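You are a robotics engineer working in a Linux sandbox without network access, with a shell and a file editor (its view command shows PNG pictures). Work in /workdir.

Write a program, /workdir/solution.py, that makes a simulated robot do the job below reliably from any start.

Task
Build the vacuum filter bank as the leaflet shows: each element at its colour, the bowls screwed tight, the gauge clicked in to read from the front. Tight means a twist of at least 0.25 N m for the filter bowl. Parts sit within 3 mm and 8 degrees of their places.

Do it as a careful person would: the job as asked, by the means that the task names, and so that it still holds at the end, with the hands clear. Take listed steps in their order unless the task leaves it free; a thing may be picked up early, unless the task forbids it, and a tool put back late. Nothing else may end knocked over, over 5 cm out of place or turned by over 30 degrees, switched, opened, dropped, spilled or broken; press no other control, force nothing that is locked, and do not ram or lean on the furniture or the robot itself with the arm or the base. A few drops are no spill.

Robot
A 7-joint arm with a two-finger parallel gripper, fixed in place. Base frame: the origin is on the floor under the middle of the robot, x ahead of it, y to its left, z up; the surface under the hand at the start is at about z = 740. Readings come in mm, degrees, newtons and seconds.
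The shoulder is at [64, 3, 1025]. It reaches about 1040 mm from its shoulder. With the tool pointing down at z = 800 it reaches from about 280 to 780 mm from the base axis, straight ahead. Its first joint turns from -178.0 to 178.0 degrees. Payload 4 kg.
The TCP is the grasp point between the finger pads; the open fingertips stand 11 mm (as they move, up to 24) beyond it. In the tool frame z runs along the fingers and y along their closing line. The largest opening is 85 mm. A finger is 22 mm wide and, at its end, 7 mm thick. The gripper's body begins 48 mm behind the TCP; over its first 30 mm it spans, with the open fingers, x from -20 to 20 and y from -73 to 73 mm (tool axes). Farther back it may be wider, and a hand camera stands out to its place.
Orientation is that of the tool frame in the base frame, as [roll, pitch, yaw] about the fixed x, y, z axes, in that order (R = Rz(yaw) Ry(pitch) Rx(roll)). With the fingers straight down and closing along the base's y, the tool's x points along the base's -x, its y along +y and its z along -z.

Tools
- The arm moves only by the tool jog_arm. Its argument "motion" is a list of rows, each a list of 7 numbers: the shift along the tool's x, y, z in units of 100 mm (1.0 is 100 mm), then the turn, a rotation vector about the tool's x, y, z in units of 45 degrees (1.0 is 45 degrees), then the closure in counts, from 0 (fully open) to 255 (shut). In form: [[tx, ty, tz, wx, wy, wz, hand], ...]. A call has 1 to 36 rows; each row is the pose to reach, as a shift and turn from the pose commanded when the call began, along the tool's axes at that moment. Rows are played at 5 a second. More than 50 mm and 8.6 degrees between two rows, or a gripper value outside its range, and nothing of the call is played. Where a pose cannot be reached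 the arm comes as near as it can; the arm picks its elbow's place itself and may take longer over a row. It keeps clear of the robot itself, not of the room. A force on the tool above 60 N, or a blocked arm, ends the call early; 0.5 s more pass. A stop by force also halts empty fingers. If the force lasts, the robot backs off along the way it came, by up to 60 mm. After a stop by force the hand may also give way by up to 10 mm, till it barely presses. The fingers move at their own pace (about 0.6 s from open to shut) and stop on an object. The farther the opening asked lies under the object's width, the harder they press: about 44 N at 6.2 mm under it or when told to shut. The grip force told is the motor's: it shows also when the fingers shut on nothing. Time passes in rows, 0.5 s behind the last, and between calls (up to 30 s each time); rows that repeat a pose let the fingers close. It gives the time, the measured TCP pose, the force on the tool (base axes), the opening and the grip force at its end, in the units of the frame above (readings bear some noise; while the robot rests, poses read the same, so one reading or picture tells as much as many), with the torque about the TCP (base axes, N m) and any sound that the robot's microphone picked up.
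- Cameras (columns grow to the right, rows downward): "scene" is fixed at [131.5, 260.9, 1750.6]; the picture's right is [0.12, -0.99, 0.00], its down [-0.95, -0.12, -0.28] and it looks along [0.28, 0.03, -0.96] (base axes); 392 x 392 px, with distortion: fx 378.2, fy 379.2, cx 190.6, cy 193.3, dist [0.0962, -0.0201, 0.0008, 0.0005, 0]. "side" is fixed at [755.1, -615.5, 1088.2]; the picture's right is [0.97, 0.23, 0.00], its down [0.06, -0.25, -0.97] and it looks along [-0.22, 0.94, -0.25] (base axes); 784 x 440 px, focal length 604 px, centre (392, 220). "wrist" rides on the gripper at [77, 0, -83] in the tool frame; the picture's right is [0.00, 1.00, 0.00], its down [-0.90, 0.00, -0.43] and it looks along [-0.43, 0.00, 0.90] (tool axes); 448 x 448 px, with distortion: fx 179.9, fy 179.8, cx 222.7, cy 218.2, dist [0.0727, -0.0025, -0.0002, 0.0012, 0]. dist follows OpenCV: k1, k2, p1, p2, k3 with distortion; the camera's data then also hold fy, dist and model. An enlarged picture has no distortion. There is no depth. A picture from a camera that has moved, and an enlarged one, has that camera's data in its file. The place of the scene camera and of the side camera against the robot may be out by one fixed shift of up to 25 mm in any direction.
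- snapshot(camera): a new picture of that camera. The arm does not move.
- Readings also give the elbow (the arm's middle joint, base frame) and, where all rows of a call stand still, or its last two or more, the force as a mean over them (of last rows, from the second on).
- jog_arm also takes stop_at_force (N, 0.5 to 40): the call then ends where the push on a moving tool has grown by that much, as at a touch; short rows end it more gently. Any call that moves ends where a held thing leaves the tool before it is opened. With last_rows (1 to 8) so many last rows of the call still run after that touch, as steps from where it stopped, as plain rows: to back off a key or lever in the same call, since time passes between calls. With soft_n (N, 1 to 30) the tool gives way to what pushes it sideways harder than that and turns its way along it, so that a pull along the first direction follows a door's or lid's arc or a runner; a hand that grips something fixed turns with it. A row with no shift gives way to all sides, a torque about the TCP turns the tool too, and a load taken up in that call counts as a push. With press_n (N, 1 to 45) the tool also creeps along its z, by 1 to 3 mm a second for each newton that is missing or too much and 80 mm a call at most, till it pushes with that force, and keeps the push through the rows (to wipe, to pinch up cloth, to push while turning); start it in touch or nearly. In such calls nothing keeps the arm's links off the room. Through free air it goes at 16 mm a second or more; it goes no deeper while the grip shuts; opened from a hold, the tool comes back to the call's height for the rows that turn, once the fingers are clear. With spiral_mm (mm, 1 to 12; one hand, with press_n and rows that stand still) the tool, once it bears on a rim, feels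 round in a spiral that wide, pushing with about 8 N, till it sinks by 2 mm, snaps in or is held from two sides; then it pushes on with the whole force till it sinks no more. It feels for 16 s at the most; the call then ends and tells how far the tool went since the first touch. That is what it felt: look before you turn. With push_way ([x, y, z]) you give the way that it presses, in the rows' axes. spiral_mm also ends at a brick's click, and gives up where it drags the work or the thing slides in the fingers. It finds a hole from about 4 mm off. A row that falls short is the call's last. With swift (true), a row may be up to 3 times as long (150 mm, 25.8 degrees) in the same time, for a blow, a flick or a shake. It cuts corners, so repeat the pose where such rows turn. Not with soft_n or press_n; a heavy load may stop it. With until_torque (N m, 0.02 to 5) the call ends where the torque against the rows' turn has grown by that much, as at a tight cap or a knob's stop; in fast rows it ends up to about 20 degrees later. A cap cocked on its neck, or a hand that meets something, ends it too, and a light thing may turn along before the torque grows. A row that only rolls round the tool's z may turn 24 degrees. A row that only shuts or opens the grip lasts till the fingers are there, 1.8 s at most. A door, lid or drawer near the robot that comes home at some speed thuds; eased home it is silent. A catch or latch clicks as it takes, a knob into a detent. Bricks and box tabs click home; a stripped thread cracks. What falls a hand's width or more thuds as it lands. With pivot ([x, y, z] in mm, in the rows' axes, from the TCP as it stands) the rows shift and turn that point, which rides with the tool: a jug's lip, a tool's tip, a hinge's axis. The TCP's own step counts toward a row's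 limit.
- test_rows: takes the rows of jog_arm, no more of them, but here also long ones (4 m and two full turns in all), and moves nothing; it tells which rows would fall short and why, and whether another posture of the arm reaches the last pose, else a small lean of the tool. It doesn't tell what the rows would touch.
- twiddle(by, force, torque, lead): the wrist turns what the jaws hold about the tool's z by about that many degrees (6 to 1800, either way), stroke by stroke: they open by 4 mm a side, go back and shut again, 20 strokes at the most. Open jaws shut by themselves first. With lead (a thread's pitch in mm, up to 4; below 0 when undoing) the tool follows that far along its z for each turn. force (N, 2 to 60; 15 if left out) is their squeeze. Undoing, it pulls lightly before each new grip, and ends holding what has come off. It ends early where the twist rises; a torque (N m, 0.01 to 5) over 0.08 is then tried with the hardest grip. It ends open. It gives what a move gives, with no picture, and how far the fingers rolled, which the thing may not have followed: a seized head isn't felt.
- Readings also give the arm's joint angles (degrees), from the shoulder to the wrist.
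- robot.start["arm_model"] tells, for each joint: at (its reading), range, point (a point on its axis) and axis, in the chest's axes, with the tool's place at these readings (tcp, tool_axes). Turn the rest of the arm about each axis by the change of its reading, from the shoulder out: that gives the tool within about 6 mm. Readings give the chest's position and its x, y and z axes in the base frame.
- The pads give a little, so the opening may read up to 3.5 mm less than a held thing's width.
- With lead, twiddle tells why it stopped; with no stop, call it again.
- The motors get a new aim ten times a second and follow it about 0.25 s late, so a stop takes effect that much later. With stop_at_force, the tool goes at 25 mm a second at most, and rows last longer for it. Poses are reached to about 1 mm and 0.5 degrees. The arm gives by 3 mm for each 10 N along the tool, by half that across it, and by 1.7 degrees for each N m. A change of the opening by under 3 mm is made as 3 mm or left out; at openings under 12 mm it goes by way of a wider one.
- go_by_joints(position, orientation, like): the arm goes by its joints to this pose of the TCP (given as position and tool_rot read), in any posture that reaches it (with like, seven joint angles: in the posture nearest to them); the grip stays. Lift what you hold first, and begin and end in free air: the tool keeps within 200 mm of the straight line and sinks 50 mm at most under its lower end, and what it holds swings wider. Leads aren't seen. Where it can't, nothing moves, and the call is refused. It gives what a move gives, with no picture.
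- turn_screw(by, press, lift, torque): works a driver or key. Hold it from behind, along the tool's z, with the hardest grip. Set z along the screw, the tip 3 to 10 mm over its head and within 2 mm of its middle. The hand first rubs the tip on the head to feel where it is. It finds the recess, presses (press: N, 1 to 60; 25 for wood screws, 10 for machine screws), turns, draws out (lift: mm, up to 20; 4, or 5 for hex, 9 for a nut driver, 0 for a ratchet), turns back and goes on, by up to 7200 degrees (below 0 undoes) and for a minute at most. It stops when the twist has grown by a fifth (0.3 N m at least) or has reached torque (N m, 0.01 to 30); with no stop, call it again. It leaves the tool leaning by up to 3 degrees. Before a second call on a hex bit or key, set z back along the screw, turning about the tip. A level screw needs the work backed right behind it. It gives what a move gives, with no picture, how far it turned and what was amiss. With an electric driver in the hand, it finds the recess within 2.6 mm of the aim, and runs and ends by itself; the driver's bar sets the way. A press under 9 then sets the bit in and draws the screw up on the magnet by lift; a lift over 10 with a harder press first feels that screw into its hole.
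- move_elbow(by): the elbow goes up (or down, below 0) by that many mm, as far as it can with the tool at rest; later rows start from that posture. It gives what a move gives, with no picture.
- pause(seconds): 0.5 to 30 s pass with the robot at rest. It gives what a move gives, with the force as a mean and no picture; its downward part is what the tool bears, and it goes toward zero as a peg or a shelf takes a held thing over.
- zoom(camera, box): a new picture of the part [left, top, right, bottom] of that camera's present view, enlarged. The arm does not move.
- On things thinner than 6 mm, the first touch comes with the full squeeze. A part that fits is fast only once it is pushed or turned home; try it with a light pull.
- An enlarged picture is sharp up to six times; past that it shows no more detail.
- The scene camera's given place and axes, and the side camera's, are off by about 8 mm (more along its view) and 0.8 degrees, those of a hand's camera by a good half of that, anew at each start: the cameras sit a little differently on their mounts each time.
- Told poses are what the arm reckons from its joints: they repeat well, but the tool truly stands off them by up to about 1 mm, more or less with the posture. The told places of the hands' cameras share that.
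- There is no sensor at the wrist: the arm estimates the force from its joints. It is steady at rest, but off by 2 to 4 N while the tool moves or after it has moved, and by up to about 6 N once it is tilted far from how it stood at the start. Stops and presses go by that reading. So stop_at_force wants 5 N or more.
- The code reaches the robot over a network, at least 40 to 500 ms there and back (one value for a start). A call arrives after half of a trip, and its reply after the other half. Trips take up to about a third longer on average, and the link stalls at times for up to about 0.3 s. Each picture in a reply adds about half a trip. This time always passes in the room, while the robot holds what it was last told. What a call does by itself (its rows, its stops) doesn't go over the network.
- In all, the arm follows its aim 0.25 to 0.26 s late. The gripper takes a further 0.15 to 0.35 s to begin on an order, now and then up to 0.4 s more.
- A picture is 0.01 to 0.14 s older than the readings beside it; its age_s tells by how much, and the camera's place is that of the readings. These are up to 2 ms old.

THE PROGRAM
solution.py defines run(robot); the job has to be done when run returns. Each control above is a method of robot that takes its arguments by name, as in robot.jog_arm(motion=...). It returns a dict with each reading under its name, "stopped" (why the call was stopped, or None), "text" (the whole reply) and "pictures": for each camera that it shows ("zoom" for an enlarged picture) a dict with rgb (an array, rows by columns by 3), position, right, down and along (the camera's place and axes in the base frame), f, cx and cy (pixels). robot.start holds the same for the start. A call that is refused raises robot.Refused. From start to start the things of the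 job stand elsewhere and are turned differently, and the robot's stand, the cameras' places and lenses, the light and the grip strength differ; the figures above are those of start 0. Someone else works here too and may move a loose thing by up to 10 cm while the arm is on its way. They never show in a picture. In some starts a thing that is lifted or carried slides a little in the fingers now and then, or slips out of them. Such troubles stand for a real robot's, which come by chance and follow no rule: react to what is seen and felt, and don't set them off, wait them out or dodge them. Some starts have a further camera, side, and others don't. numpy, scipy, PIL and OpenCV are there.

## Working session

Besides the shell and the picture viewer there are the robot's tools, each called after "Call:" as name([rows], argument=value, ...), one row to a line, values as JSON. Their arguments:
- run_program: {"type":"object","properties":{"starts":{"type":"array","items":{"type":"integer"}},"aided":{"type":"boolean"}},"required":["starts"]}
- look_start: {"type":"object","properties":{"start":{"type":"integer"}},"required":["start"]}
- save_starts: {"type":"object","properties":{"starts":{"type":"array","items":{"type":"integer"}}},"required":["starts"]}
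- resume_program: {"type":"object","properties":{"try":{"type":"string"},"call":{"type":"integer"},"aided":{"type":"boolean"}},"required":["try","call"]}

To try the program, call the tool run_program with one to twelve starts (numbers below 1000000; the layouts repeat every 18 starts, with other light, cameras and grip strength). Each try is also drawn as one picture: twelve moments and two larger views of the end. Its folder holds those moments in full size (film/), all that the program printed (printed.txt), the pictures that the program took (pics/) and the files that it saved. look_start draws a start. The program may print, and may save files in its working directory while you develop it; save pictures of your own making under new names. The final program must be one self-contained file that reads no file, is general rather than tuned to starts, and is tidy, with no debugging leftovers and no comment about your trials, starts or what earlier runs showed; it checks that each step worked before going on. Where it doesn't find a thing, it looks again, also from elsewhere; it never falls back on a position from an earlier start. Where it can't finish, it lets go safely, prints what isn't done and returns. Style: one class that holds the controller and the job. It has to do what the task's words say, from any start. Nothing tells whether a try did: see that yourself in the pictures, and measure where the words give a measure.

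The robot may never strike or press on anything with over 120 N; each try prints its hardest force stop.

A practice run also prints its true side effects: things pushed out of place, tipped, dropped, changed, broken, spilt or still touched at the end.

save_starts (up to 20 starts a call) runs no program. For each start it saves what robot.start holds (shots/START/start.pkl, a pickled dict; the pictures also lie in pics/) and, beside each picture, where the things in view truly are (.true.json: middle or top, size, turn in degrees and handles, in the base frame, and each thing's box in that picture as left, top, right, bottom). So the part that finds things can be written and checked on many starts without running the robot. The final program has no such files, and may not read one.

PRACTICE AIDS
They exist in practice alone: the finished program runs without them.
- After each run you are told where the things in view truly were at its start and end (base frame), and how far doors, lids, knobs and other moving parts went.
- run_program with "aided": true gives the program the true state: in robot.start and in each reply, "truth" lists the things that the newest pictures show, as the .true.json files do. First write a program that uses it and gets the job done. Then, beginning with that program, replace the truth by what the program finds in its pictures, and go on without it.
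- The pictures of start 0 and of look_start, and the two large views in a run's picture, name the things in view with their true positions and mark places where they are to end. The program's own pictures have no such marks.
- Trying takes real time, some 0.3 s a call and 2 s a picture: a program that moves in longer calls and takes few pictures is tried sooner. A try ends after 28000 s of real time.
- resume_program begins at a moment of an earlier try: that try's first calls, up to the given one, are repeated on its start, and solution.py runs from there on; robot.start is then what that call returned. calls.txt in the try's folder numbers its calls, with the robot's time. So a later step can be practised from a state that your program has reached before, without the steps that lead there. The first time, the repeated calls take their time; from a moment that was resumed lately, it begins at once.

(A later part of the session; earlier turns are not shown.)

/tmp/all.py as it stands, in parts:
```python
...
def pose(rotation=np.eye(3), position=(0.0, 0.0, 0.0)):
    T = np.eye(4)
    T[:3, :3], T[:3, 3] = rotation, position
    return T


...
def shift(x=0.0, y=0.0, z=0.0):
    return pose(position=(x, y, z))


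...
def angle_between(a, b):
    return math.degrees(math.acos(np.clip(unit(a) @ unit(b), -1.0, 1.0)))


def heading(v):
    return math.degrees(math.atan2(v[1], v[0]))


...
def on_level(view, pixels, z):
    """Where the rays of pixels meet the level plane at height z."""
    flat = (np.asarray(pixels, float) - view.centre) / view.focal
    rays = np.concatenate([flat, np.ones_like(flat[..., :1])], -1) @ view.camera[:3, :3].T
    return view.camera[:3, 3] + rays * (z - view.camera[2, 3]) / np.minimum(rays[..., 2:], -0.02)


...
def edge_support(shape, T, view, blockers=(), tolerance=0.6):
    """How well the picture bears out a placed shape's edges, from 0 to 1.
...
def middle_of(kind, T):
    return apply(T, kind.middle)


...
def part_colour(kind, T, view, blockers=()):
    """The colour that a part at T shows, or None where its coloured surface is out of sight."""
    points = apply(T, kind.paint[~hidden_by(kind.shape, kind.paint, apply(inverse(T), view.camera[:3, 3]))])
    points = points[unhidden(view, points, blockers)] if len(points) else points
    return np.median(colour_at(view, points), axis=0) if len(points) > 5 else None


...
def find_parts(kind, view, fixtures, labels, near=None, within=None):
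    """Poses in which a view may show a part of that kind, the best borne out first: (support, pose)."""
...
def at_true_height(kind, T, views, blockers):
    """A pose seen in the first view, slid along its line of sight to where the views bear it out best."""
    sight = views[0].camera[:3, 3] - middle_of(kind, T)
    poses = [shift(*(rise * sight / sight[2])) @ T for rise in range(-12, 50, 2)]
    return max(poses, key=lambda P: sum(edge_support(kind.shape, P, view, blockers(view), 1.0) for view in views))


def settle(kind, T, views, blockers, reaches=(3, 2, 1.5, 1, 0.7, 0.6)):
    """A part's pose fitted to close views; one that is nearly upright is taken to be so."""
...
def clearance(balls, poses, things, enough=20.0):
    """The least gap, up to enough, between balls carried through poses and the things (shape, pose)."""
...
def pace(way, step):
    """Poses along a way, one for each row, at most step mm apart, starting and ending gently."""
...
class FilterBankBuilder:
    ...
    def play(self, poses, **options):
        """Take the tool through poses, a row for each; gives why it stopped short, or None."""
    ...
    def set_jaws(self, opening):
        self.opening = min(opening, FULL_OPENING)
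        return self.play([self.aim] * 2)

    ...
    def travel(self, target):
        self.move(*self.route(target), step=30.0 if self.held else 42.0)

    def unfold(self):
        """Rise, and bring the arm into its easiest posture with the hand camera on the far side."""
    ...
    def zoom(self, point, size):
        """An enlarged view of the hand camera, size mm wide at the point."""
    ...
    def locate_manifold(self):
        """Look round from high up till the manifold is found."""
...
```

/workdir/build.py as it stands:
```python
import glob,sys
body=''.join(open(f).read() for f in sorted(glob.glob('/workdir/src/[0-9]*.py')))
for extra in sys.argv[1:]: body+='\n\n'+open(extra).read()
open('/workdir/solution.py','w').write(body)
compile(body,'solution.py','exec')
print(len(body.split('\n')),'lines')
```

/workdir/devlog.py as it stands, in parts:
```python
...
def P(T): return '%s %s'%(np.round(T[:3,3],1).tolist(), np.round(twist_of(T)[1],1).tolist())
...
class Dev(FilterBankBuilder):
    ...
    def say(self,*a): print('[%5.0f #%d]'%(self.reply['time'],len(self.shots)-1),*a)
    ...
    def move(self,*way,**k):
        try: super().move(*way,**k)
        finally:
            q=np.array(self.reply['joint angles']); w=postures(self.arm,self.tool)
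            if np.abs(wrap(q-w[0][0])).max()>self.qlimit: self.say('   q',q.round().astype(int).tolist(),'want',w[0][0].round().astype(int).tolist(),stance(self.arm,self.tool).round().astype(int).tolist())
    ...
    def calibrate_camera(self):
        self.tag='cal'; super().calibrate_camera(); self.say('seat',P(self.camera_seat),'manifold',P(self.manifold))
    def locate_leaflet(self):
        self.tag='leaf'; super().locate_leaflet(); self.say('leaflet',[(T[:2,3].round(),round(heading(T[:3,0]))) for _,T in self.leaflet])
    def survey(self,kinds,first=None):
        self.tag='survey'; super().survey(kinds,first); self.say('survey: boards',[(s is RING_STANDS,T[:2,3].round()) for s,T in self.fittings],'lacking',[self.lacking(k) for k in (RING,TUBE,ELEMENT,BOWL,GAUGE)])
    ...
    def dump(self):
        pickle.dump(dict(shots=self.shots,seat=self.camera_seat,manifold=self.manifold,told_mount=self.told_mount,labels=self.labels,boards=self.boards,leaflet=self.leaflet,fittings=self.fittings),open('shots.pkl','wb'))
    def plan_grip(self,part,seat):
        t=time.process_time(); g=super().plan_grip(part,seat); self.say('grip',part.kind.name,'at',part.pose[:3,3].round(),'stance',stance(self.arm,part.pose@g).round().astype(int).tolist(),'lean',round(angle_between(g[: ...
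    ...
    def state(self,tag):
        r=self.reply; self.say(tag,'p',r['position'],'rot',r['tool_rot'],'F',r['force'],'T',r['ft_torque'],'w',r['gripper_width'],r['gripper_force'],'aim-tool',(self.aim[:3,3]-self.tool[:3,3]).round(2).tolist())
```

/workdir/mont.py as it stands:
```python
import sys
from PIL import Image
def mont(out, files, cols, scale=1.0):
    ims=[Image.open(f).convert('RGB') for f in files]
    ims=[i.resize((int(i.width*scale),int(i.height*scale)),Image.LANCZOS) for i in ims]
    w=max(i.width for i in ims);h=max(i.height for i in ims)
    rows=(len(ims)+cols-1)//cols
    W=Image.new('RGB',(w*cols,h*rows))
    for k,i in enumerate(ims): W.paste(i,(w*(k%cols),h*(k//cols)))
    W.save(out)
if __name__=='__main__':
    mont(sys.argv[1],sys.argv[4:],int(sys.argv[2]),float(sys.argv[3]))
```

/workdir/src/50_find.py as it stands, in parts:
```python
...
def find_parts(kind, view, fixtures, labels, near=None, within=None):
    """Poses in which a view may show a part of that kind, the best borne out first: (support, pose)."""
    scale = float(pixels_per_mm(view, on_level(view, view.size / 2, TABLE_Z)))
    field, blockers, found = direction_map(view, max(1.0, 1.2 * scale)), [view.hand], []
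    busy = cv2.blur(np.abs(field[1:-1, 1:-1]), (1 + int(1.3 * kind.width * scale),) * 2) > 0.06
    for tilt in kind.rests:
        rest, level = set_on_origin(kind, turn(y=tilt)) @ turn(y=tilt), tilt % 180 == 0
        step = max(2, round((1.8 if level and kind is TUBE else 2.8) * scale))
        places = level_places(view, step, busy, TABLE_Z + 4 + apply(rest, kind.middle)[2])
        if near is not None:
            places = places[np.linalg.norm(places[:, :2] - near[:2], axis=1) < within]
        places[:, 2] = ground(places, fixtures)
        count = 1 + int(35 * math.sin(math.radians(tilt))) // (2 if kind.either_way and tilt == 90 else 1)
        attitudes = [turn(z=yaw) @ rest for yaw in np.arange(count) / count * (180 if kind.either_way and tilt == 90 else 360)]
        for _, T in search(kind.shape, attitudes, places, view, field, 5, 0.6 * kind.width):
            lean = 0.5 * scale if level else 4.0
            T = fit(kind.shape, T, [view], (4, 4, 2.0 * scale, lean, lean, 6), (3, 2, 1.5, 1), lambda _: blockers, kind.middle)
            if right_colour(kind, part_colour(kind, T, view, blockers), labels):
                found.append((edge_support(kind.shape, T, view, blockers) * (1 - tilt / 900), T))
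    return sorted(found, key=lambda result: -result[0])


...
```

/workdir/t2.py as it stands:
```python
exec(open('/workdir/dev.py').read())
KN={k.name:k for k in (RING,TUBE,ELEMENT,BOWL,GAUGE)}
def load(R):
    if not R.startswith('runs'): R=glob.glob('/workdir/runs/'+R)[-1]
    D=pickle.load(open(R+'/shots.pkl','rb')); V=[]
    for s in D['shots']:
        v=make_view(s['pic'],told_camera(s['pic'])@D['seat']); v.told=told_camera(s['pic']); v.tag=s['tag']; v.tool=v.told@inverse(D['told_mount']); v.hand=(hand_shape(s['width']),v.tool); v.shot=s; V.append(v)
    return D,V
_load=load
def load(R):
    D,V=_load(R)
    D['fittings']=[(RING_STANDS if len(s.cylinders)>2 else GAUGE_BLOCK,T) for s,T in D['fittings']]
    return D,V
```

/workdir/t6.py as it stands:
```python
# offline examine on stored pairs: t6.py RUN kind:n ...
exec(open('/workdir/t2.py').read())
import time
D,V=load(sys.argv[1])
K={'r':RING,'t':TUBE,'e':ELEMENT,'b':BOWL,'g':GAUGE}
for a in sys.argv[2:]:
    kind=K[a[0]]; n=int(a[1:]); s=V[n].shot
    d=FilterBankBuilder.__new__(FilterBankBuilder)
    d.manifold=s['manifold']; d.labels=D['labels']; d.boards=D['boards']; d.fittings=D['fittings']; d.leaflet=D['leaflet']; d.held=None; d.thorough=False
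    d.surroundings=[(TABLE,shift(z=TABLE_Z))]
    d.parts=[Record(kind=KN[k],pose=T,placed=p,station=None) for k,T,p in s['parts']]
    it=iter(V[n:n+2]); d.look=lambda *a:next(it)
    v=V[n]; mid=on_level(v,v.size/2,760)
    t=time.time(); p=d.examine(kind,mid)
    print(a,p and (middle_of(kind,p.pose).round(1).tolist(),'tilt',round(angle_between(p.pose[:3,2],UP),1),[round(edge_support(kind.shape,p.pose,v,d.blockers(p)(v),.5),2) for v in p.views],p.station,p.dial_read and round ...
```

Call:
resume_program(try="012_start10", call=96)

```text
start 10: the program ran to its end; ended at 271 s after 17 calls; force stops 0; side effects: none; picture: runs/013_start10/film.png
truly, at the start (base frame, mm): filter manifold middle [447.0, -92.0, 770.0], turned -95.0 degrees; seal ring middle [382.0, 305.0, 760.0], turned 90.0 degrees; core tube middle [330.0, 304.0, 773.0], turned 171.0 degrees; white filter element middle [512.0, 167.0, 769.0], turned 44.0 degrees; seal ring middle [382.0, 220.0, 760.0], turned 90.0 degrees; core tube middle [456.0, 220.0, 773.0], turned 90.0 degrees; yellow filter element middle [531.0, 340.0, 769.0], turned 50.0 degrees; seal ring middle [382.0, 135.0, 760.0], turned 90.0 degrees; core tube middle [630.0, 66.0, 765.0], turned 76.0 degrees; green filter element middle [528.0, 220.0, 769.0], turned 90.0 degrees; filter bowl middle [503.0, -315.0, 782.0], turned 90.0 degrees; filter bowl middle [503.0, -400.0, 782.0], turned 90.0 degrees; filter bowl middle [503.0, -485.0, 782.0], turned 90.0 degrees; vacuum gauge middle [398.0, -400.0, 768.0], turned -90.0 degrees; parts board middle [448.0, 220.0, 750.0], turned -90.0 degrees; leaflet middle [783.0, -86.0, 873.0], turned -87.0 degrees
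truly, at the end (base frame, mm): filter manifold middle [447.0, -92.0, 770.0], turned -95.0 degrees; seal ring middle [382.0, 304.0, 760.0], turned 90.0 degrees; core tube middle [330.0, 303.0, 773.0], turned 171.0 degrees; white filter element middle [513.0, 167.0, 769.0], turned 44.0 degrees; seal ring middle [384.0, 216.0, 762.0], turned 90.0 degrees; core tube middle [456.0, 219.0, 773.0], turned 90.0 degrees; yellow filter element middle [531.0, 340.0, 769.0], turned 51.0 degrees; seal ring middle [383.0, 134.0, 760.0], turned 90.0 degrees; core tube middle [630.0, 66.0, 765.0], turned 76.0 degrees; green filter element middle [528.0, 220.0, 769.0], turned 90.0 degrees; filter bowl middle [503.0, -315.0, 782.0], turned 90.0 degrees; filter bowl middle [503.0, -400.0, 782.0], turned 90.0 degrees; filter bowl middle [503.0, -485.0, 782.0], turned 90.0 degrees; vacuum gauge middle [398.0, -400.0, 768.0], turned -90.0 degrees; parts board middle [448.0, 219.0, 750.0], turned -90.0 degrees
start [382.9, 219.5, 776.7] F [0.5, -0.7, 0.7] w 63.1 0.0 None
90 [382.8, 219.6, 776.8] F [0.5, -0.7, 0.8] w 55.1 0.0 None
100 [382.8, 219.6, 776.8] F [0.4, -0.7, 0.8] w 52.1 0.1 None
110 [382.8, 219.5, 776.8] F [0.5, -0.5, 0.9] w 50.9 11.4 None
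122 [382.8, 219.6, 776.8] F [0.5, -0.6, 1.0] w 50.9 29.0 None
up [382.9, 219.2, 779.7] F [-0.6, -0.2, 0.4] w 47.9 13.6 stopped in row 3: the held thing left the tool; the commanded pose is now the measured one
up [382.6, 219.3, 782.6] F [1.1, -1.2, -0.9] w 44.5 5.2 stopped in row 3: the held thing left the tool; the commanded pose is now the measured one
up [383.1, 219.3, 785.2] F [1.4, -0.7, -0.5] w 45.2 0.0 None
up [383.1, 219.1, 788.6] F [0.0, -0.5, 0.8] w 45.2 0.1 None
```

```bash
cd /workdir; ls runs/013_start10/pics | head -30; python3 mont.py v/a.png 4 0.8 $(ls runs/013_start10/pics/*zoom*.png | tail -9 | sed -n '1p;3,9p')
```

```text
121_zoom.json
121_zoom.png
124_zoom.json
124_zoom.png
126_zoom.json
126_zoom.png
128_zoom.json
128_zoom.png
130_zoom.json
130_zoom.png
132_zoom.json
132_zoom.png
134_zoom.json
134_zoom.png
136_zoom.json
136_zoom.png
138_zoom.json
138_zoom.png
```

View /workdir/v/a.png

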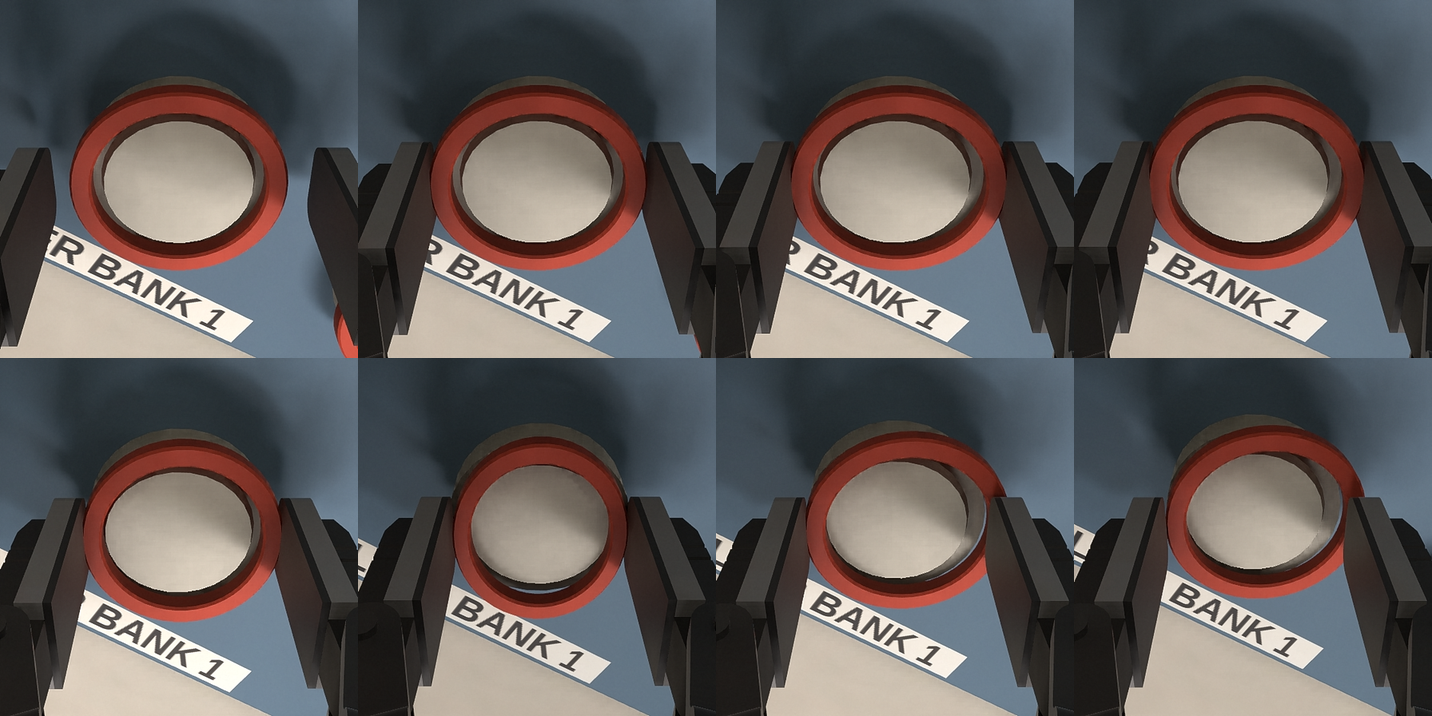

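```bash
cd /workdir
cat > solution.py <<'E'
def run(robot):
    def S(t,r): print(t,r['position'],'F',r['force'],'w',r['gripper_width'],r['gripper_force'],r['stopped'])
    def Z(): robot.zoom(camera='wrist',box=[160,190,290,320])
    def J(t,dz,c,n=4): S(t,robot.jog_arm(motion=[[0,0,-dz/100*min(1,(k+1)/(n-2)),0,0,0,c] for k in range(n)]))
    J('rise',2.0,66)
    for c in (103,106,109,113):
        J('close %d'%c,0,c); J('up',4,c); J('up',16,c,6); Z()
        S('shake',robot.jog_arm(motion=[[.2,0,0,0,0,0,c],[-.2,0,0,0,0,0,c],[0,.2,-.1,0,0,0,c],[0,-.2,-.3,0,0,0,c],[0,0,0,0,0,0,c],[0,0,0,0,0,0,c],[0,0,0,0,0,0,c]])); Z()
        J('down',-20,c,8); J('open',0,66)
E
```

```text
(no output)
```

Call:
resume_program(try="012_start10", call=96)

```text
start 10: the program ran to its end; ended at 311 s after 33 calls; force stops 0; side effects: none; picture: runs/014_start10/film.png
truly, at the start (base frame, mm): filter manifold middle [447.0, -92.0, 770.0], turned -95.0 degrees; seal ring middle [382.0, 305.0, 760.0], turned 90.0 degrees; core tube middle [330.0, 304.0, 773.0], turned 171.0 degrees; white filter element middle [512.0, 167.0, 769.0], turned 44.0 degrees; seal ring middle [382.0, 220.0, 760.0], turned 90.0 degrees; core tube middle [456.0, 220.0, 773.0], turned 90.0 degrees; yellow filter element middle [531.0, 340.0, 769.0], turned 50.0 degrees; seal ring middle [382.0, 135.0, 760.0], turned 90.0 degrees; core tube middle [630.0, 66.0, 765.0], turned 76.0 degrees; green filter element middle [528.0, 220.0, 769.0], turned 90.0 degrees; filter bowl middle [503.0, -315.0, 782.0], turned 90.0 degrees; filter bowl middle [503.0, -400.0, 782.0], turned 90.0 degrees; filter bowl middle [503.0, -485.0, 782.0], turned 90.0 degrees; vacuum gauge middle [398.0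, -400.0, 768.0], turned -90.0 degrees; parts board middle [448.0, 220.0, 750.0], turned -90.0 degrees; leaflet middle [783.0, -86.0, 873.0], turned -87.0 degrees
truly, at the end (base frame, mm): filter manifold middle [447.0, -92.0, 770.0], turned -95.0 degrees; seal ring middle [382.0, 305.0, 760.0], turned 90.0 degrees; core tube middle [330.0, 304.0, 773.0], turned 171.0 degrees; white filter element middle [512.0, 167.0, 769.0], turned 44.0 degrees; seal ring middle [383.0, 219.0, 760.0], turned 90.0 degrees; core tube middle [456.0, 220.0, 773.0], turned 90.0 degrees; yellow filter element middle [531.0, 340.0, 769.0], turned 50.0 degrees; seal ring middle [382.0, 135.0, 760.0], turned 90.0 degrees; core tube middle [630.0, 66.0, 765.0], turned 76.0 degrees; green filter element middle [528.0, 220.0, 769.0], turned 90.0 degrees; filter bowl middle [503.0, -315.0, 782.0], turned 90.0 degrees; filter bowl middle [503.0, -400.0, 782.0], turned 90.0 degrees; filter bowl middle [503.0, -485.0, 782.0], turned 90.0 degrees; vacuum gauge middle [398.0, -400.0, 768.0], turned -90.0 degrees; parts board middle [448.0, 220.0, 750.0], turned -90.0 degrees
rise [382.8, 219.7, 778.9] F [0.5, -0.4, 0.6] w 63.1 0.1 None
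close 103 [382.7, 219.7, 778.8] F [0.3, -0.9, 0.6] w 51.3 0.1 None
up [382.7, 219.6, 782.5] F [0.4, -1.2, -0.8] w 51.3 0.1 None
up [383.2, 220.1, 797.8] F [0.6, -0.9, 1.3] w 51.3 0.1 None
shake [383.1, 219.8, 798.2] F [-0.2, -0.6, 1.3] w 51.3 0.0 None
down [383.0, 219.7, 778.2] F [0.7, -0.6, -2.3] w 51.3 0.1 None
open [383.1, 219.8, 778.3] F [0.6, -0.5, -2.4] w 63.1 0.1 None
close 106 [383.1, 219.8, 778.3] F [0.7, -0.4, -2.3] w 50.9 6.2 None
up [383.2, 219.3, 782.3] F [-1.2, 0.6, 0.1] w 59.7 0.0 stopped in row 4: the held thing left the tool; the commanded pose is now the measured one
up [383.1, 219.4, 798.1] F [0.4, -1.4, 0.4] w 50.2 0.1 None
shake [382.9, 219.0, 798.2] F [1.0, -0.7, 0.7] w 50.2 0.0 None
down [383.9, 219.8, 782.8] F [-0.9, -1.7, 14.7] w 51.7 3.7 None
open [383.5, 220.0, 784.0] F [0.5, -0.7, 1.3] w 63.5 0.1 None
close 109 [383.5, 220.0, 784.0] F [0.4, -0.8, 1.3] w 48.3 0.1 None
up [383.6, 220.0, 783.8] F [-0.6, 0.4, 5.9] w 48.6 1.1 None
up [382.9, 219.7, 798.6] F [0.3, -0.4, 1.0] w 48.3 0.0 None
shake [382.5, 219.0, 798.0] F [1.0, -1.5, 0.7] w 48.3 0.0 None
down [383.1, 219.2, 783.4] F [-1.6, -1.0, 14.6] w 49.8 3.7 None
open [383.3, 218.9, 784.2] F [0.0, 0.1, 2.3] w 63.5 0.0 None
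close 113 [383.2, 219.0, 784.4] F [0.3, -0.1, 3.3] w 47.5 0.4 None
up [383.2, 219.1, 784.2] F [-0.2, -2.3, 7.8] w 47.9 0.9 None
up [383.2, 219.3, 798.4] F [0.6, -0.5, 1.8] w 47.5 0.1 None
shake [382.7, 218.9, 798.3] F [-0.1, 0.0, 2.2] w 47.5 0.1 None
down [383.7, 219.3, 783.6] F [-1.1, -0.6, 14.2] w 49.0 3.1 None
open [384.0, 219.0, 784.5] F [1.1, 0.8, 0.9] w 63.5 0.0 None
```

```bash
cd /workdir; python3 mont.py v/a.png 4 0.8 $(ls runs/014_start10/pics/*zoom*.png | tail -8)
```

```text
(no output)
```

View /workdir/v/a.png

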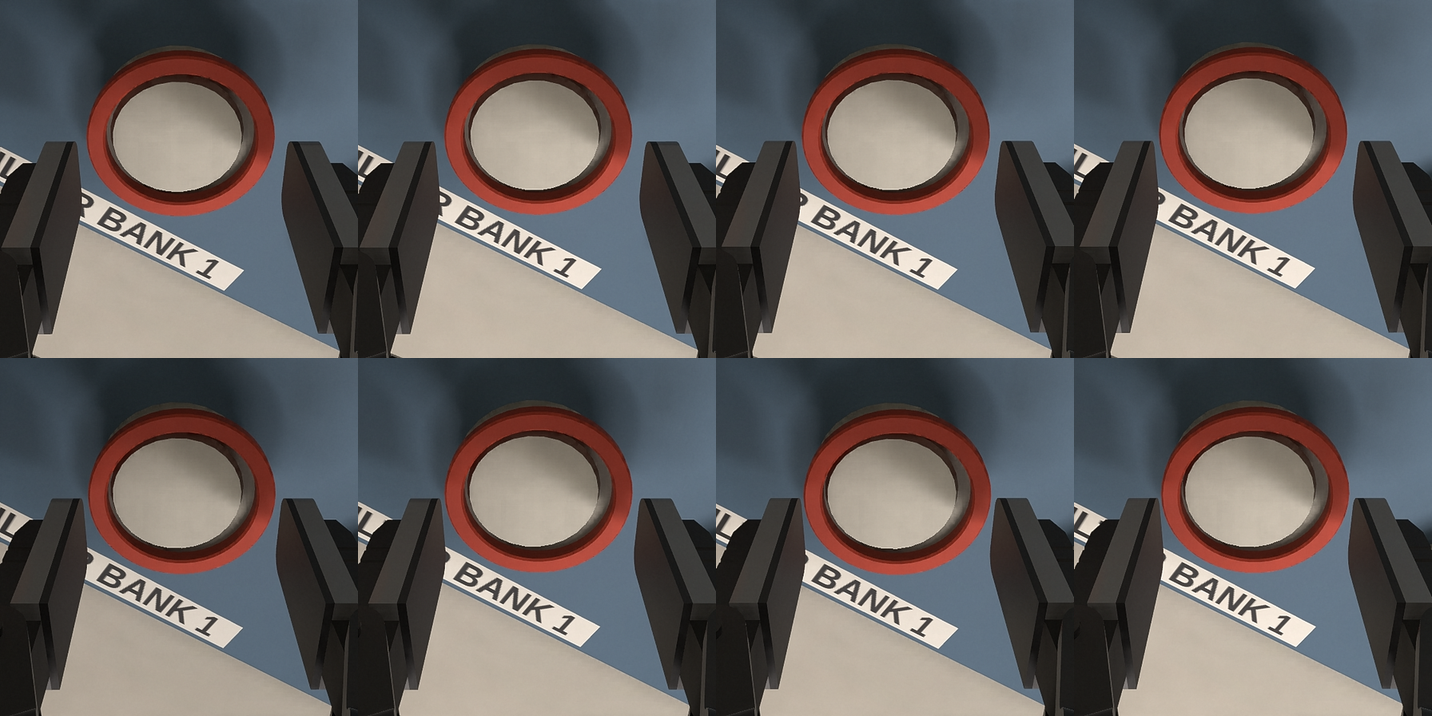

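```bash
cd /workdir; cat > solution.py <<'E'
def run(robot):
    st={'z':776.7}
    def S(t,r):
        print(t,r['position'],'F',r['force'],'w',r['gripper_width'],r['gripper_force'],r['stopped'])
        if r['stopped']: st['z']=r['position'][2]
    def Z(): robot.zoom(camera='wrist',box=[160,190,290,320])
    def J(t,z,c,n=4):
        dz=z-st['z']; st['z']=z
        S(t,robot.jog_arm(motion=[[0,0,-dz/100*min(1,(k+1)/(n-2)),0,0,0,c] for k in range(n)]))
    for z,c in ((779.6,107),(779.6,110),(779.6,113),(778.3,111)):
        J('at',z,66); J('close %d'%c,z,c); Z(); J('up',z+4,c); J('up',z+20,c,6)
        S('shake',robot.jog_arm(motion=[[.2,0,0,0,0,0,c],[-.2,0,0,0,0,0,c],[0,.2,-.1,0,0,0,c],[0,-.2,-.3,0,0,0,c],[0,0,0,0,0,0,c],[0,0,0,0,0,0,c],[0,0,0,0,0,0,c]])); Z()
        J('down',786,c,8); J('open',786,66)
E
```

```text
(no output)
```

Call:
resume_program(try="012_start10", call=96)

```text
start 10: the program ran to its end; ended at 310 s after 36 calls; force stops 0; side effects: none; picture: runs/015_start10/film.png
truly, at the start (base frame, mm): filter manifold middle [447.0, -92.0, 770.0], turned -95.0 degrees; seal ring middle [382.0, 305.0, 760.0], turned 90.0 degrees; core tube middle [330.0, 304.0, 773.0], turned 171.0 degrees; white filter element middle [512.0, 167.0, 769.0], turned 44.0 degrees; seal ring middle [382.0, 220.0, 760.0], turned 90.0 degrees; core tube middle [456.0, 220.0, 773.0], turned 90.0 degrees; yellow filter element middle [531.0, 340.0, 769.0], turned 50.0 degrees; seal ring middle [382.0, 135.0, 760.0], turned 90.0 degrees; core tube middle [630.0, 66.0, 765.0], turned 76.0 degrees; green filter element middle [528.0, 220.0, 769.0], turned 90.0 degrees; filter bowl middle [503.0, -315.0, 782.0], turned 90.0 degrees;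 filter bowl middle [503.0, -400.0, 782.0], turned 90.0 degrees; filter bowl middle [503.0, -485.0, 782.0], turned 90.0 degrees; vacuum gauge middle [398.0, -400.0, 768.0], turned -90.0 degrees; parts board middle [448.0, 220.0, 750.0], turned -90.0 degrees; leaflet middle [783.0, -86.0, 873.0], turned -87.0 degrees
truly, at the end (base frame, mm): filter manifold middle [447.0, -92.0, 770.0], turned -95.0 degrees; seal ring middle [382.0, 305.0, 760.0], turned 90.0 degrees; core tube middle [330.0, 304.0, 773.0], turned 171.0 degrees; white filter element middle [512.0, 167.0, 769.0], turned 44.0 degrees; seal ring middle [388.0, 215.0, 761.0], turned 81.0 degrees; core tube middle [456.0, 220.0, 773.0], turned 90.0 degrees; yellow filter element middle [531.0, 340.0, 769.0], turned 50.0 degrees; seal ring middle [382.0, 135.0, 760.0], turned 90.0 degrees; core tube middle [630.0, 66.0, 765.0], turned 76.0 degrees; green filter element middle [528.0, 220.0, 769.0], turned 90.0 degrees; filter bowl middle [503.0, -315.0, 782.0], turned 90.0 degrees; filter bowl middle [503.0, -400.0, 782.0], turned 90.0 degrees; filter bowl middle [503.0, -485.0, 782.0], turned 90.0 degrees; vacuum gauge middle [398.0, -400.0, 768.0], turned -90.0 degrees; parts board middle [448.0, 220.0, 750.0], turned -90.0 degrees
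at [382.7, 219.6, 779.5] F [0.4, 0.0, 0.4] w 63.1 0.1 None
close 107 [382.6, 219.5, 779.4] F [0.3, 0.1, 0.0] w 51.3 4.5 None
up [383.7, 219.5, 783.6] F [1.9, -0.6, 1.3] w 49.0 0.0 stopped in row 3: the held thing left the tool; the commanded pose is now the measured one
up [383.8, 219.9, 799.7] F [2.2, -0.3, 0.2] w 49.0 0.1 None
shake [383.7, 219.5, 799.9] F [1.8, -0.1, 2.0] w 49.0 0.1 None
down [384.0, 219.8, 786.5] F [0.7, 0.3, 0.4] w 49.0 0.1 None
open [384.0, 219.8, 786.6] F [0.7, 0.3, 0.5] w 63.1 0.1 None
at [383.7, 219.7, 779.9] F [1.5, -1.2, 1.0] w 63.1 0.1 None
close 110 [383.7, 219.7, 780.0] F [1.8, -2.0, 1.3] w 51.3 10.0 None
up [383.1, 220.0, 783.7] F [-0.2, -0.9, 1.5] w 47.9 2.1 None
up [383.8, 219.9, 791.4] F [0.8, 0.1, 0.3] w 47.1 0.1 stopped in row 3: the held thing left the tool; the commanded pose is now the measured one
shake [383.7, 219.6, 791.6] F [2.0, -0.7, 0.2] w 47.1 0.0 None
down [383.6, 220.3, 785.9] F [0.6, -0.4, 0.4] w 47.1 0.1 None
open [383.6, 220.4, 786.0] F [0.8, -0.5, 0.5] w 63.1 0.0 None
at [383.8, 220.1, 779.6] F [1.5, -0.6, 0.4] w 63.1 0.0 None
close 113 [383.8, 220.2, 779.7] F [1.4, -0.5, 0.6] w 47.1 0.2 None
up [383.6, 220.0, 783.6] F [0.1, -0.7, -0.9] w 47.1 0.0 None
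up [383.7, 220.1, 799.7] F [1.7, -0.2, 0.8] w 47.1 0.2 None
shake [383.2, 219.8, 799.7] F [2.4, 0.1, 2.0] w 47.1 0.1 None
down [383.6, 220.3, 786.4] F [1.0, -0.6, 1.3] w 47.1 0.0 None
open [383.7, 219.9, 786.4] F [0.8, -1.2, 1.6] w 63.1 0.0 None
at [384.1, 219.9, 778.1] F [-0.4, -0.2, -0.2] w 63.1 0.1 None
close 111 [384.0, 220.1, 778.4] F [-0.5, -0.1, -0.1] w 48.3 0.2 None
up [384.1, 219.6, 782.5] F [-0.4, 0.1, 0.6] w 48.3 0.1 None
up [384.0, 219.8, 798.4] F [-0.6, -1.2, 1.0] w 48.3 0.1 None
shake [383.8, 219.7, 798.5] F [1.4, 0.5, 1.1] w 48.3 0.1 None
down [384.0, 220.4, 786.0] F [0.4, -0.6, 0.2] w 48.3 0.0 None
open [384.0, 220.4, 786.1] F [0.2, -0.6, 0.0] w 63.1 0.0 None
```

```bash
cd /workdir; python3 mont.py v/a.png 4 0.8 $(ls runs/015_start10/pics/*zoom*.png | tail -8)
```

```text
(no output)
```

View /workdir/v/a.png

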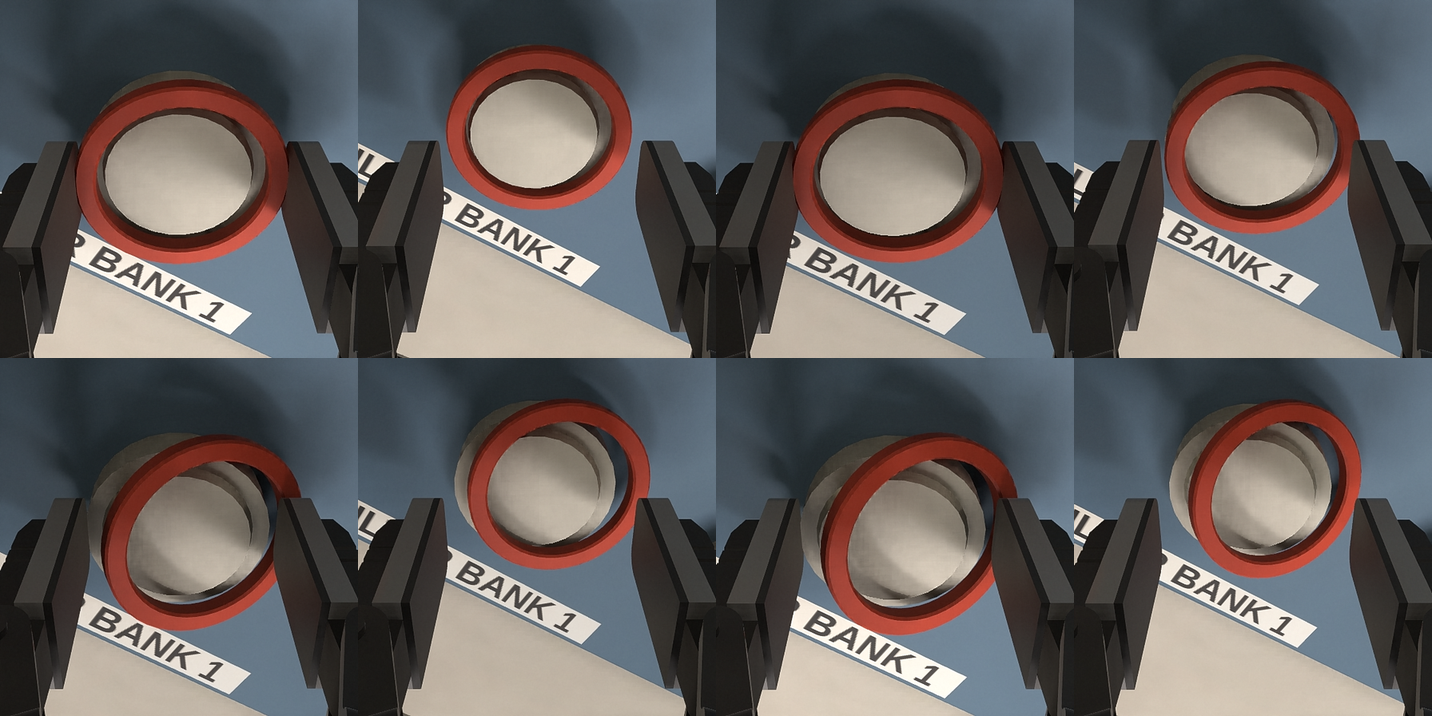

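```bash
cd /workdir
cat > solution.py <<'E'
def run(robot):
    st={'z':776.7}
    def S(t,r):
        print(t,r['position'],'w',r['gripper_width'],r['gripper_force'],(r['stopped'] or '')[:40])
        if r['stopped']: st['z']=r['position'][2]
    def Z(): robot.zoom(camera='wrist',box=[160,190,290,320])
    def J(t,z,c,n=4):
        dz=z-st['z']; st['z']=z
        S(t,robot.jog_arm(motion=[[0,0,-dz/100*min(1,(k+1)/(n-2)),0,0,0,c] for k in range(n)]))
    for z,c in ((772.5,105),(772.5,108),(772.5,111),(772.5,116)):
        J('at',z,66); J('close %d'%c,z,c); J('up',z+6,c,6); J('up',z+20,c,6); Z()
        S('shake',robot.jog_arm(motion=[[.2,0,0,0,0,0,c],[-.2,0,0,0,0,0,c],[0,.2,-.1,0,0,0,c],[0,-.2,-.3,0,0,0,c],[0,0,0,0,0,0,c],[0,0,0,0,0,0,c],[0,0,0,0,0,0,c]])); Z()
        J('down',z+3,c,8); J('open',z+3,66)
E
```

```text
(no output)
```

Call:
resume_program(try="012_start10", call=96)

```text
start 10: the program ran to its end; ended at 323 s after 36 calls; force stops 0; side effects: none; picture: runs/016_start10/film.png
truly, at the start (base frame, mm): filter manifold middle [447.0, -92.0, 770.0], turned -95.0 degrees; seal ring middle [382.0, 305.0, 760.0], turned 90.0 degrees; core tube middle [330.0, 304.0, 773.0], turned 171.0 degrees; white filter element middle [512.0, 167.0, 769.0], turned 44.0 degrees; seal ring middle [382.0, 220.0, 760.0], turned 90.0 degrees; core tube middle [456.0, 220.0, 773.0], turned 90.0 degrees; yellow filter element middle [531.0, 340.0, 769.0], turned 50.0 degrees; seal ring middle [382.0, 135.0, 760.0], turned 90.0 degrees; core tube middle [630.0, 66.0, 765.0], turned 76.0 degrees; green filter element middle [528.0, 220.0, 769.0], turned 90.0 degrees; filter bowl middle [503.0, -315.0, 782.0], turned 90.0 degrees; filter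 bowl middle [503.0, -400.0, 782.0], turned 90.0 degrees; filter bowl middle [503.0, -485.0, 782.0], turned 90.0 degrees; vacuum gauge middle [398.0, -400.0, 768.0], turned -90.0 degrees; parts board middle [448.0, 220.0, 750.0], turned -90.0 degrees; leaflet middle [783.0, -86.0, 873.0], turned -87.0 degrees
truly, at the end (base frame, mm): filter manifold middle [447.0, -92.0, 770.0], turned -95.0 degrees; seal ring middle [387.0, 302.0, 761.0], turned 91.0 degrees; core tube middle [298.0, 282.0, 747.0], turned -96.0 degrees; white filter element middle [512.0, 165.0, 769.0], turned 43.0 degrees; seal ring middle [382.0, 218.0, 760.0], turned 67.0 degrees; core tube middle [455.0, 218.0, 773.0], turned 56.0 degrees; yellow filter element middle [539.0, 339.0, 769.0], turned 49.0 degrees; seal ring middle [390.0, 134.0, 761.0], turned 92.0 degrees; core tube middle [630.0, 66.0, 765.0], turned 76.0 degrees; green filter element middle [530.0, 216.0, 769.0], turned 88.0 degrees; filter bowl middle [503.0, -315.0, 782.0], turned 90.0 degrees; filter bowl middle [503.0, -400.0, 782.0], turned 90.0 degrees; filter bowl middle [503.0, -485.0, 782.0], turned 90.0 degrees; vacuum gauge middle [398.0, -400.0, 768.0], turned -90.0 degrees; parts board middle [447.0, 218.0, 750.0], turned -90.0 degrees
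at [383.2, 219.9, 772.0] w 63.1 0.1 
close 105 [383.2, 219.9, 772.1] w 50.9 1.4 
up [382.8, 219.7, 777.8] w 50.9 0.7 
up [382.8, 220.2, 792.0] w 50.9 1.4 
shake [383.1, 219.3, 792.4] w 50.9 0.9 
down [383.8, 218.4, 777.1] w 51.3 3.2 
open [383.5, 218.5, 777.8] w 63.5 0.1 
at [382.9, 219.2, 772.3] w 63.5 0.0 
close 108 [383.3, 218.8, 772.4] w 52.4 7.7 
up [382.2, 220.0, 776.7] w 52.4 7.0 
up [382.8, 219.7, 791.9] w 47.1 0.0 
shake [382.9, 219.2, 792.3] w 50.2 0.2 
down [381.9, 221.7, 777.6] w 51.3 2.9 
open [381.7, 221.8, 778.4] w 63.1 0.1 
at [383.3, 219.3, 772.4] w 63.1 0.1 
close 111 [382.6, 219.8, 772.7] w 52.4 12.8 
up [383.3, 219.3, 777.0] w 52.4 12.6 
up [382.8, 219.8, 791.0] w 52.4 13.1 
shake [382.8, 219.9, 791.5] w 52.4 10.8 
down [382.6, 220.1, 775.4] w 52.1 9.9 
open [382.6, 220.0, 775.4] w 63.5 0.2 
at [382.7, 219.8, 772.7] w 63.5 0.2 
close 116 [382.7, 219.8, 772.8] w 51.7 15.3 
up [383.0, 220.2, 776.9] w 51.7 14.9 
up [382.6, 219.9, 790.8] w 51.7 15.2 
shake [382.7, 220.2, 791.8] w 51.3 22.4 
down [383.6, 219.0, 775.3] w 47.5 0.9 stopped in row 8: the held thing left th
open [383.7, 218.9, 775.3] w 62.7 0.0
```

```bash
cd /workdir; python3 mont.py v/a.png 4 0.7 $(ls runs/016_start10/pics/*zoom*.png | tail -8)
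```

```text
(no output)
```

View /workdir/v/a.png

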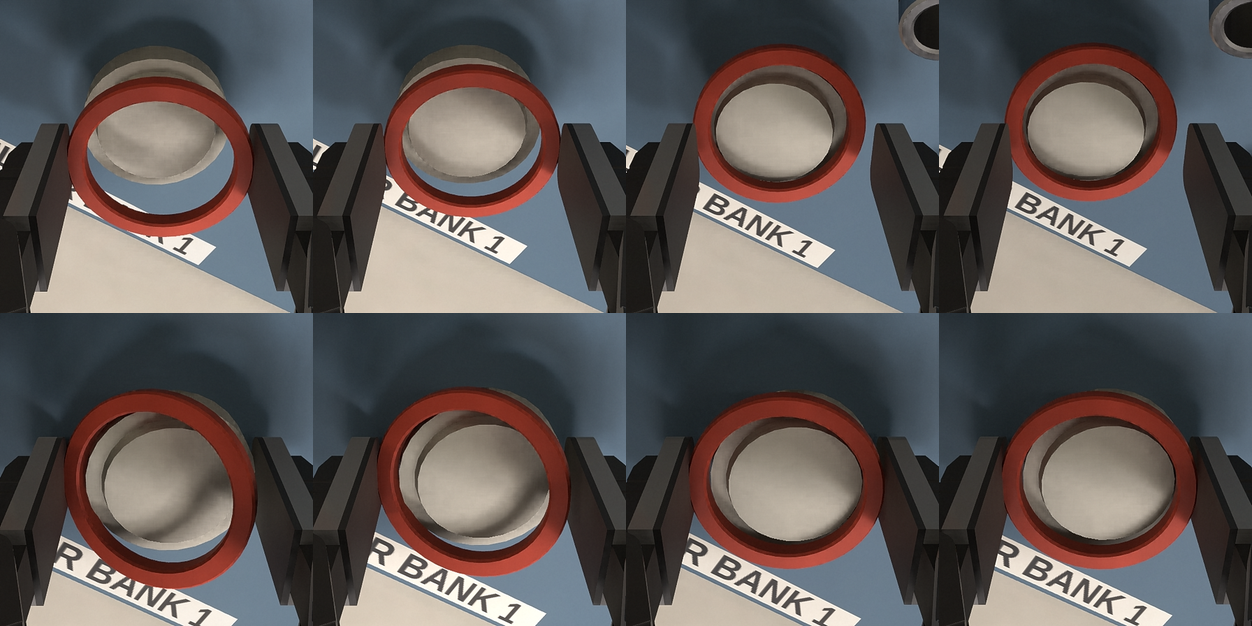

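```bash
cd /workdir
cat >> devlog.py <<'E'
CONST={id(v):k for k,v in dict(RING=RING,TUBE=TUBE,ELEMENT=ELEMENT,BOWL=BOWL,GAUGE=GAUGE,MANIFOLD=MANIFOLD,BOARD=BOARD,RING_STANDS=RING_STANDS,GAUGE_BLOCK=GAUGE_BLOCK,LEAFLET=LEAFLET,TABLE=TABLE,COLUMN=COLUMN).items()}
class Pk(pickle.Pickler):
    def persistent_id(self,o): return CONST.get(id(o))
class Upk(pickle.Unpickler):
    def persistent_load(self,k): return globals()[k]
class Counting:
    def __init__(self,robot,n=0): self.r=robot; self.n=n; self.start=robot.start; self.Refused=robot.Refused
    def __getattr__(self,k):
        def f(**a):
            self.n+=1; return getattr(self.r,k)(**a)
        return f
def checkpoint(d,tag=''):
    Pk(open('ck_%d.pkl'%d.robot.n,'wb')).dump({k:v for k,v in vars(d).items() if k not in ('robot','shots')}); d.say('checkpoint',d.robot.n,tag)
def restore(robot,run,n):
    d=Dev.__new__(Dev); vars(d).update(Upk(open('/workdir/runs/%s/ck_%d.pkl'%(run,n),'rb')).load()); d.robot=Counting(robot,n); d.shots=[]; return d
E
sed -i 's/self.shots=\[\]; self.tag=.start.; super().__init__(robot)/self.shots=[]; self.tag="start"; super().__init__(Counting(robot))/' devlog.py
cat > /tmp/q.py <<'E'
exec(open('/workdir/t2.py').read())
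D,V=load('012_start10'); kind=RING
for n in (14,16):
    views=V[n:n+2]; fx=D['boards']+D['fittings']; bl=lambda v:[v.hand]+D['fittings']
    S=find_parts(kind,views[0],fx,D['labels'],on_level(views[0],views[0].size/2,760),30)
    for s,T in S[:6]:
        H=at_true_height(kind,T,views,bl); P=settle(kind,H,views,bl)
        print(round(s,2),round(angle_between(T[:3,2],UP)),middle_of(kind,T).round(),middle_of(kind,H).round(),'->',round(angle_between(P[:3,2],UP)),middle_of(kind,P).round(1),[round(edge_support(kind.shape,P,v,bl(v),.5),2) for v in views])
E
python3 /tmp/q.py
```

```text
0.93 0 [382. 305. 759.] [382. 305. 759.] -> 0 [382.1 305.1 759.6] [0.91, 0.93]
0.63 31 [384. 303. 761.] [384. 303. 761.] -> 32 [383.4 303.1 759.5] [0.62, 0.27]
0.59 20 [382. 305. 758.] [382. 305. 758.] -> 19 [382.6 304.8 758.6] [0.56, 0.62]
0.56 44 [384. 303. 762.] [383. 303. 760.] -> 43 [382.3 304.5 758.2] [0.67, 0.2]
0.56 19 [382. 305. 758.] [382. 305. 758.] -> 16 [382.2 304.7 759. ] [0.54, 0.57]
0.54 24 [384. 303. 762.] [382. 305. 754.] -> 24 [381.7 305.6 755.7] [0.59, 0.49]
0.81 6 [382. 136. 757.] [382. 135. 759.] -> 0 [382.3 135.  759.4] [0.91, 0.92]
0.72 8 [382. 136. 756.] [382. 135. 758.] -> 6 [382.2 135.2 757.9] [0.73, 0.67]
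0.64 46 [382. 134. 758.] [382. 134. 758.] -> 44 [382.2 135.  756.1] [0.7, 0.18]
0.62 4 [383. 138. 749.] [383. 134. 757.] -> 0 [382.3 135.  759.4] [0.92, 0.91]
0.57 25 [382. 135. 756.] [382. 136. 754.] -> 22 [382.4 135.5 755.6] [0.6, 0.52]
0.55 20 [382. 136. 756.] [382. 135. 758.] -> 22 [381.8 134.4 757.7] [0.5, 0.55]
```

```bash
cd /workdir; python3 t6.py 012_start10 r14 r16; cat >> /tmp/q.py <<'E'
print([(T[:3,3].round(1),round(heading(T[:3,0]),1)) for _,T in D['boards']])
T=shift(382.1,305.1,757.1); print([clearance(kind.balls,[T],[t]) for t in D['boards']+D['fittings']])
print([part_colour(kind,T,v,bl(v)) for v in views])
E
python3 /tmp/q.py | tail -3
```

```text
r14 ([382.1, 305.1, 759.6], 'tilt', 0.0, [0.91, 0.93], None, False) 2.4s
r16 ([382.3, 135.0, 759.4], 'tilt', 0.0, [0.92, 0.91], None, False) 2.4s
[(array([ 448.7, -400.7,  740. ]), -90.2), (array([448.2, 219.8, 740. ]), -90.2)]
[20.0, 9.099832641512421, 20.0, 3.322030436781188]
[None, None]
```

```bash
cd /workdir; sed -i 's/lean = 0.5 \* scale if level else 4.0/lean = 0.01 if level else 4.0/' src/50_find.py
cat > exp6.py <<'E'
def run(robot):
    d=Dev(robot)
    try:
        d.unfold(); d.locate_manifold(); d.calibrate_camera(); d.locate_leaflet()
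        d.survey((RING,ELEMENT,BOWL,GAUGE,TUBE)); checkpoint(d)
        spots=[(610,200),(610,280),(560,60)]
        for part,w,spot in zip([p for p in d.parts if p.kind is RING],(49.3,48.0,46.5),spots):
            g=d.plan_grip(part,shift(0,0,RING.seat))@shift(z=4.5); d.opening=63
            d.travel(part.pose@g@shift(z=-40)); d.move(part.pose@g,step=8); d.set_jaws(w); d.state('shut')
            Z=lambda:robot.zoom(camera='wrist',box=[160,190,290,320])
            for k in range(3): d.play([shift(z=3)@d.aim]*3); d.state('up')
            d.play(pace([d.aim,shift(z=30)@d.aim],10)); d.state('up'); Z()
            T=d.aim.copy(); T[:3,3]=(*spot,800); d.travel(T); d.state('there'); Z()
            d.play([d.aim]*25); d.state('wait'); Z()
            d.move(shift(z=-37)@d.aim,step=10); d.set_jaws(63); d.move(shift(z=40)@d.aim); Z()
        checkpoint(d)
    except Exception: traceback.print_exc()
    d.dump()
E
python3 build.py devlog.py exp6.py
```

```text
1423 lines
```

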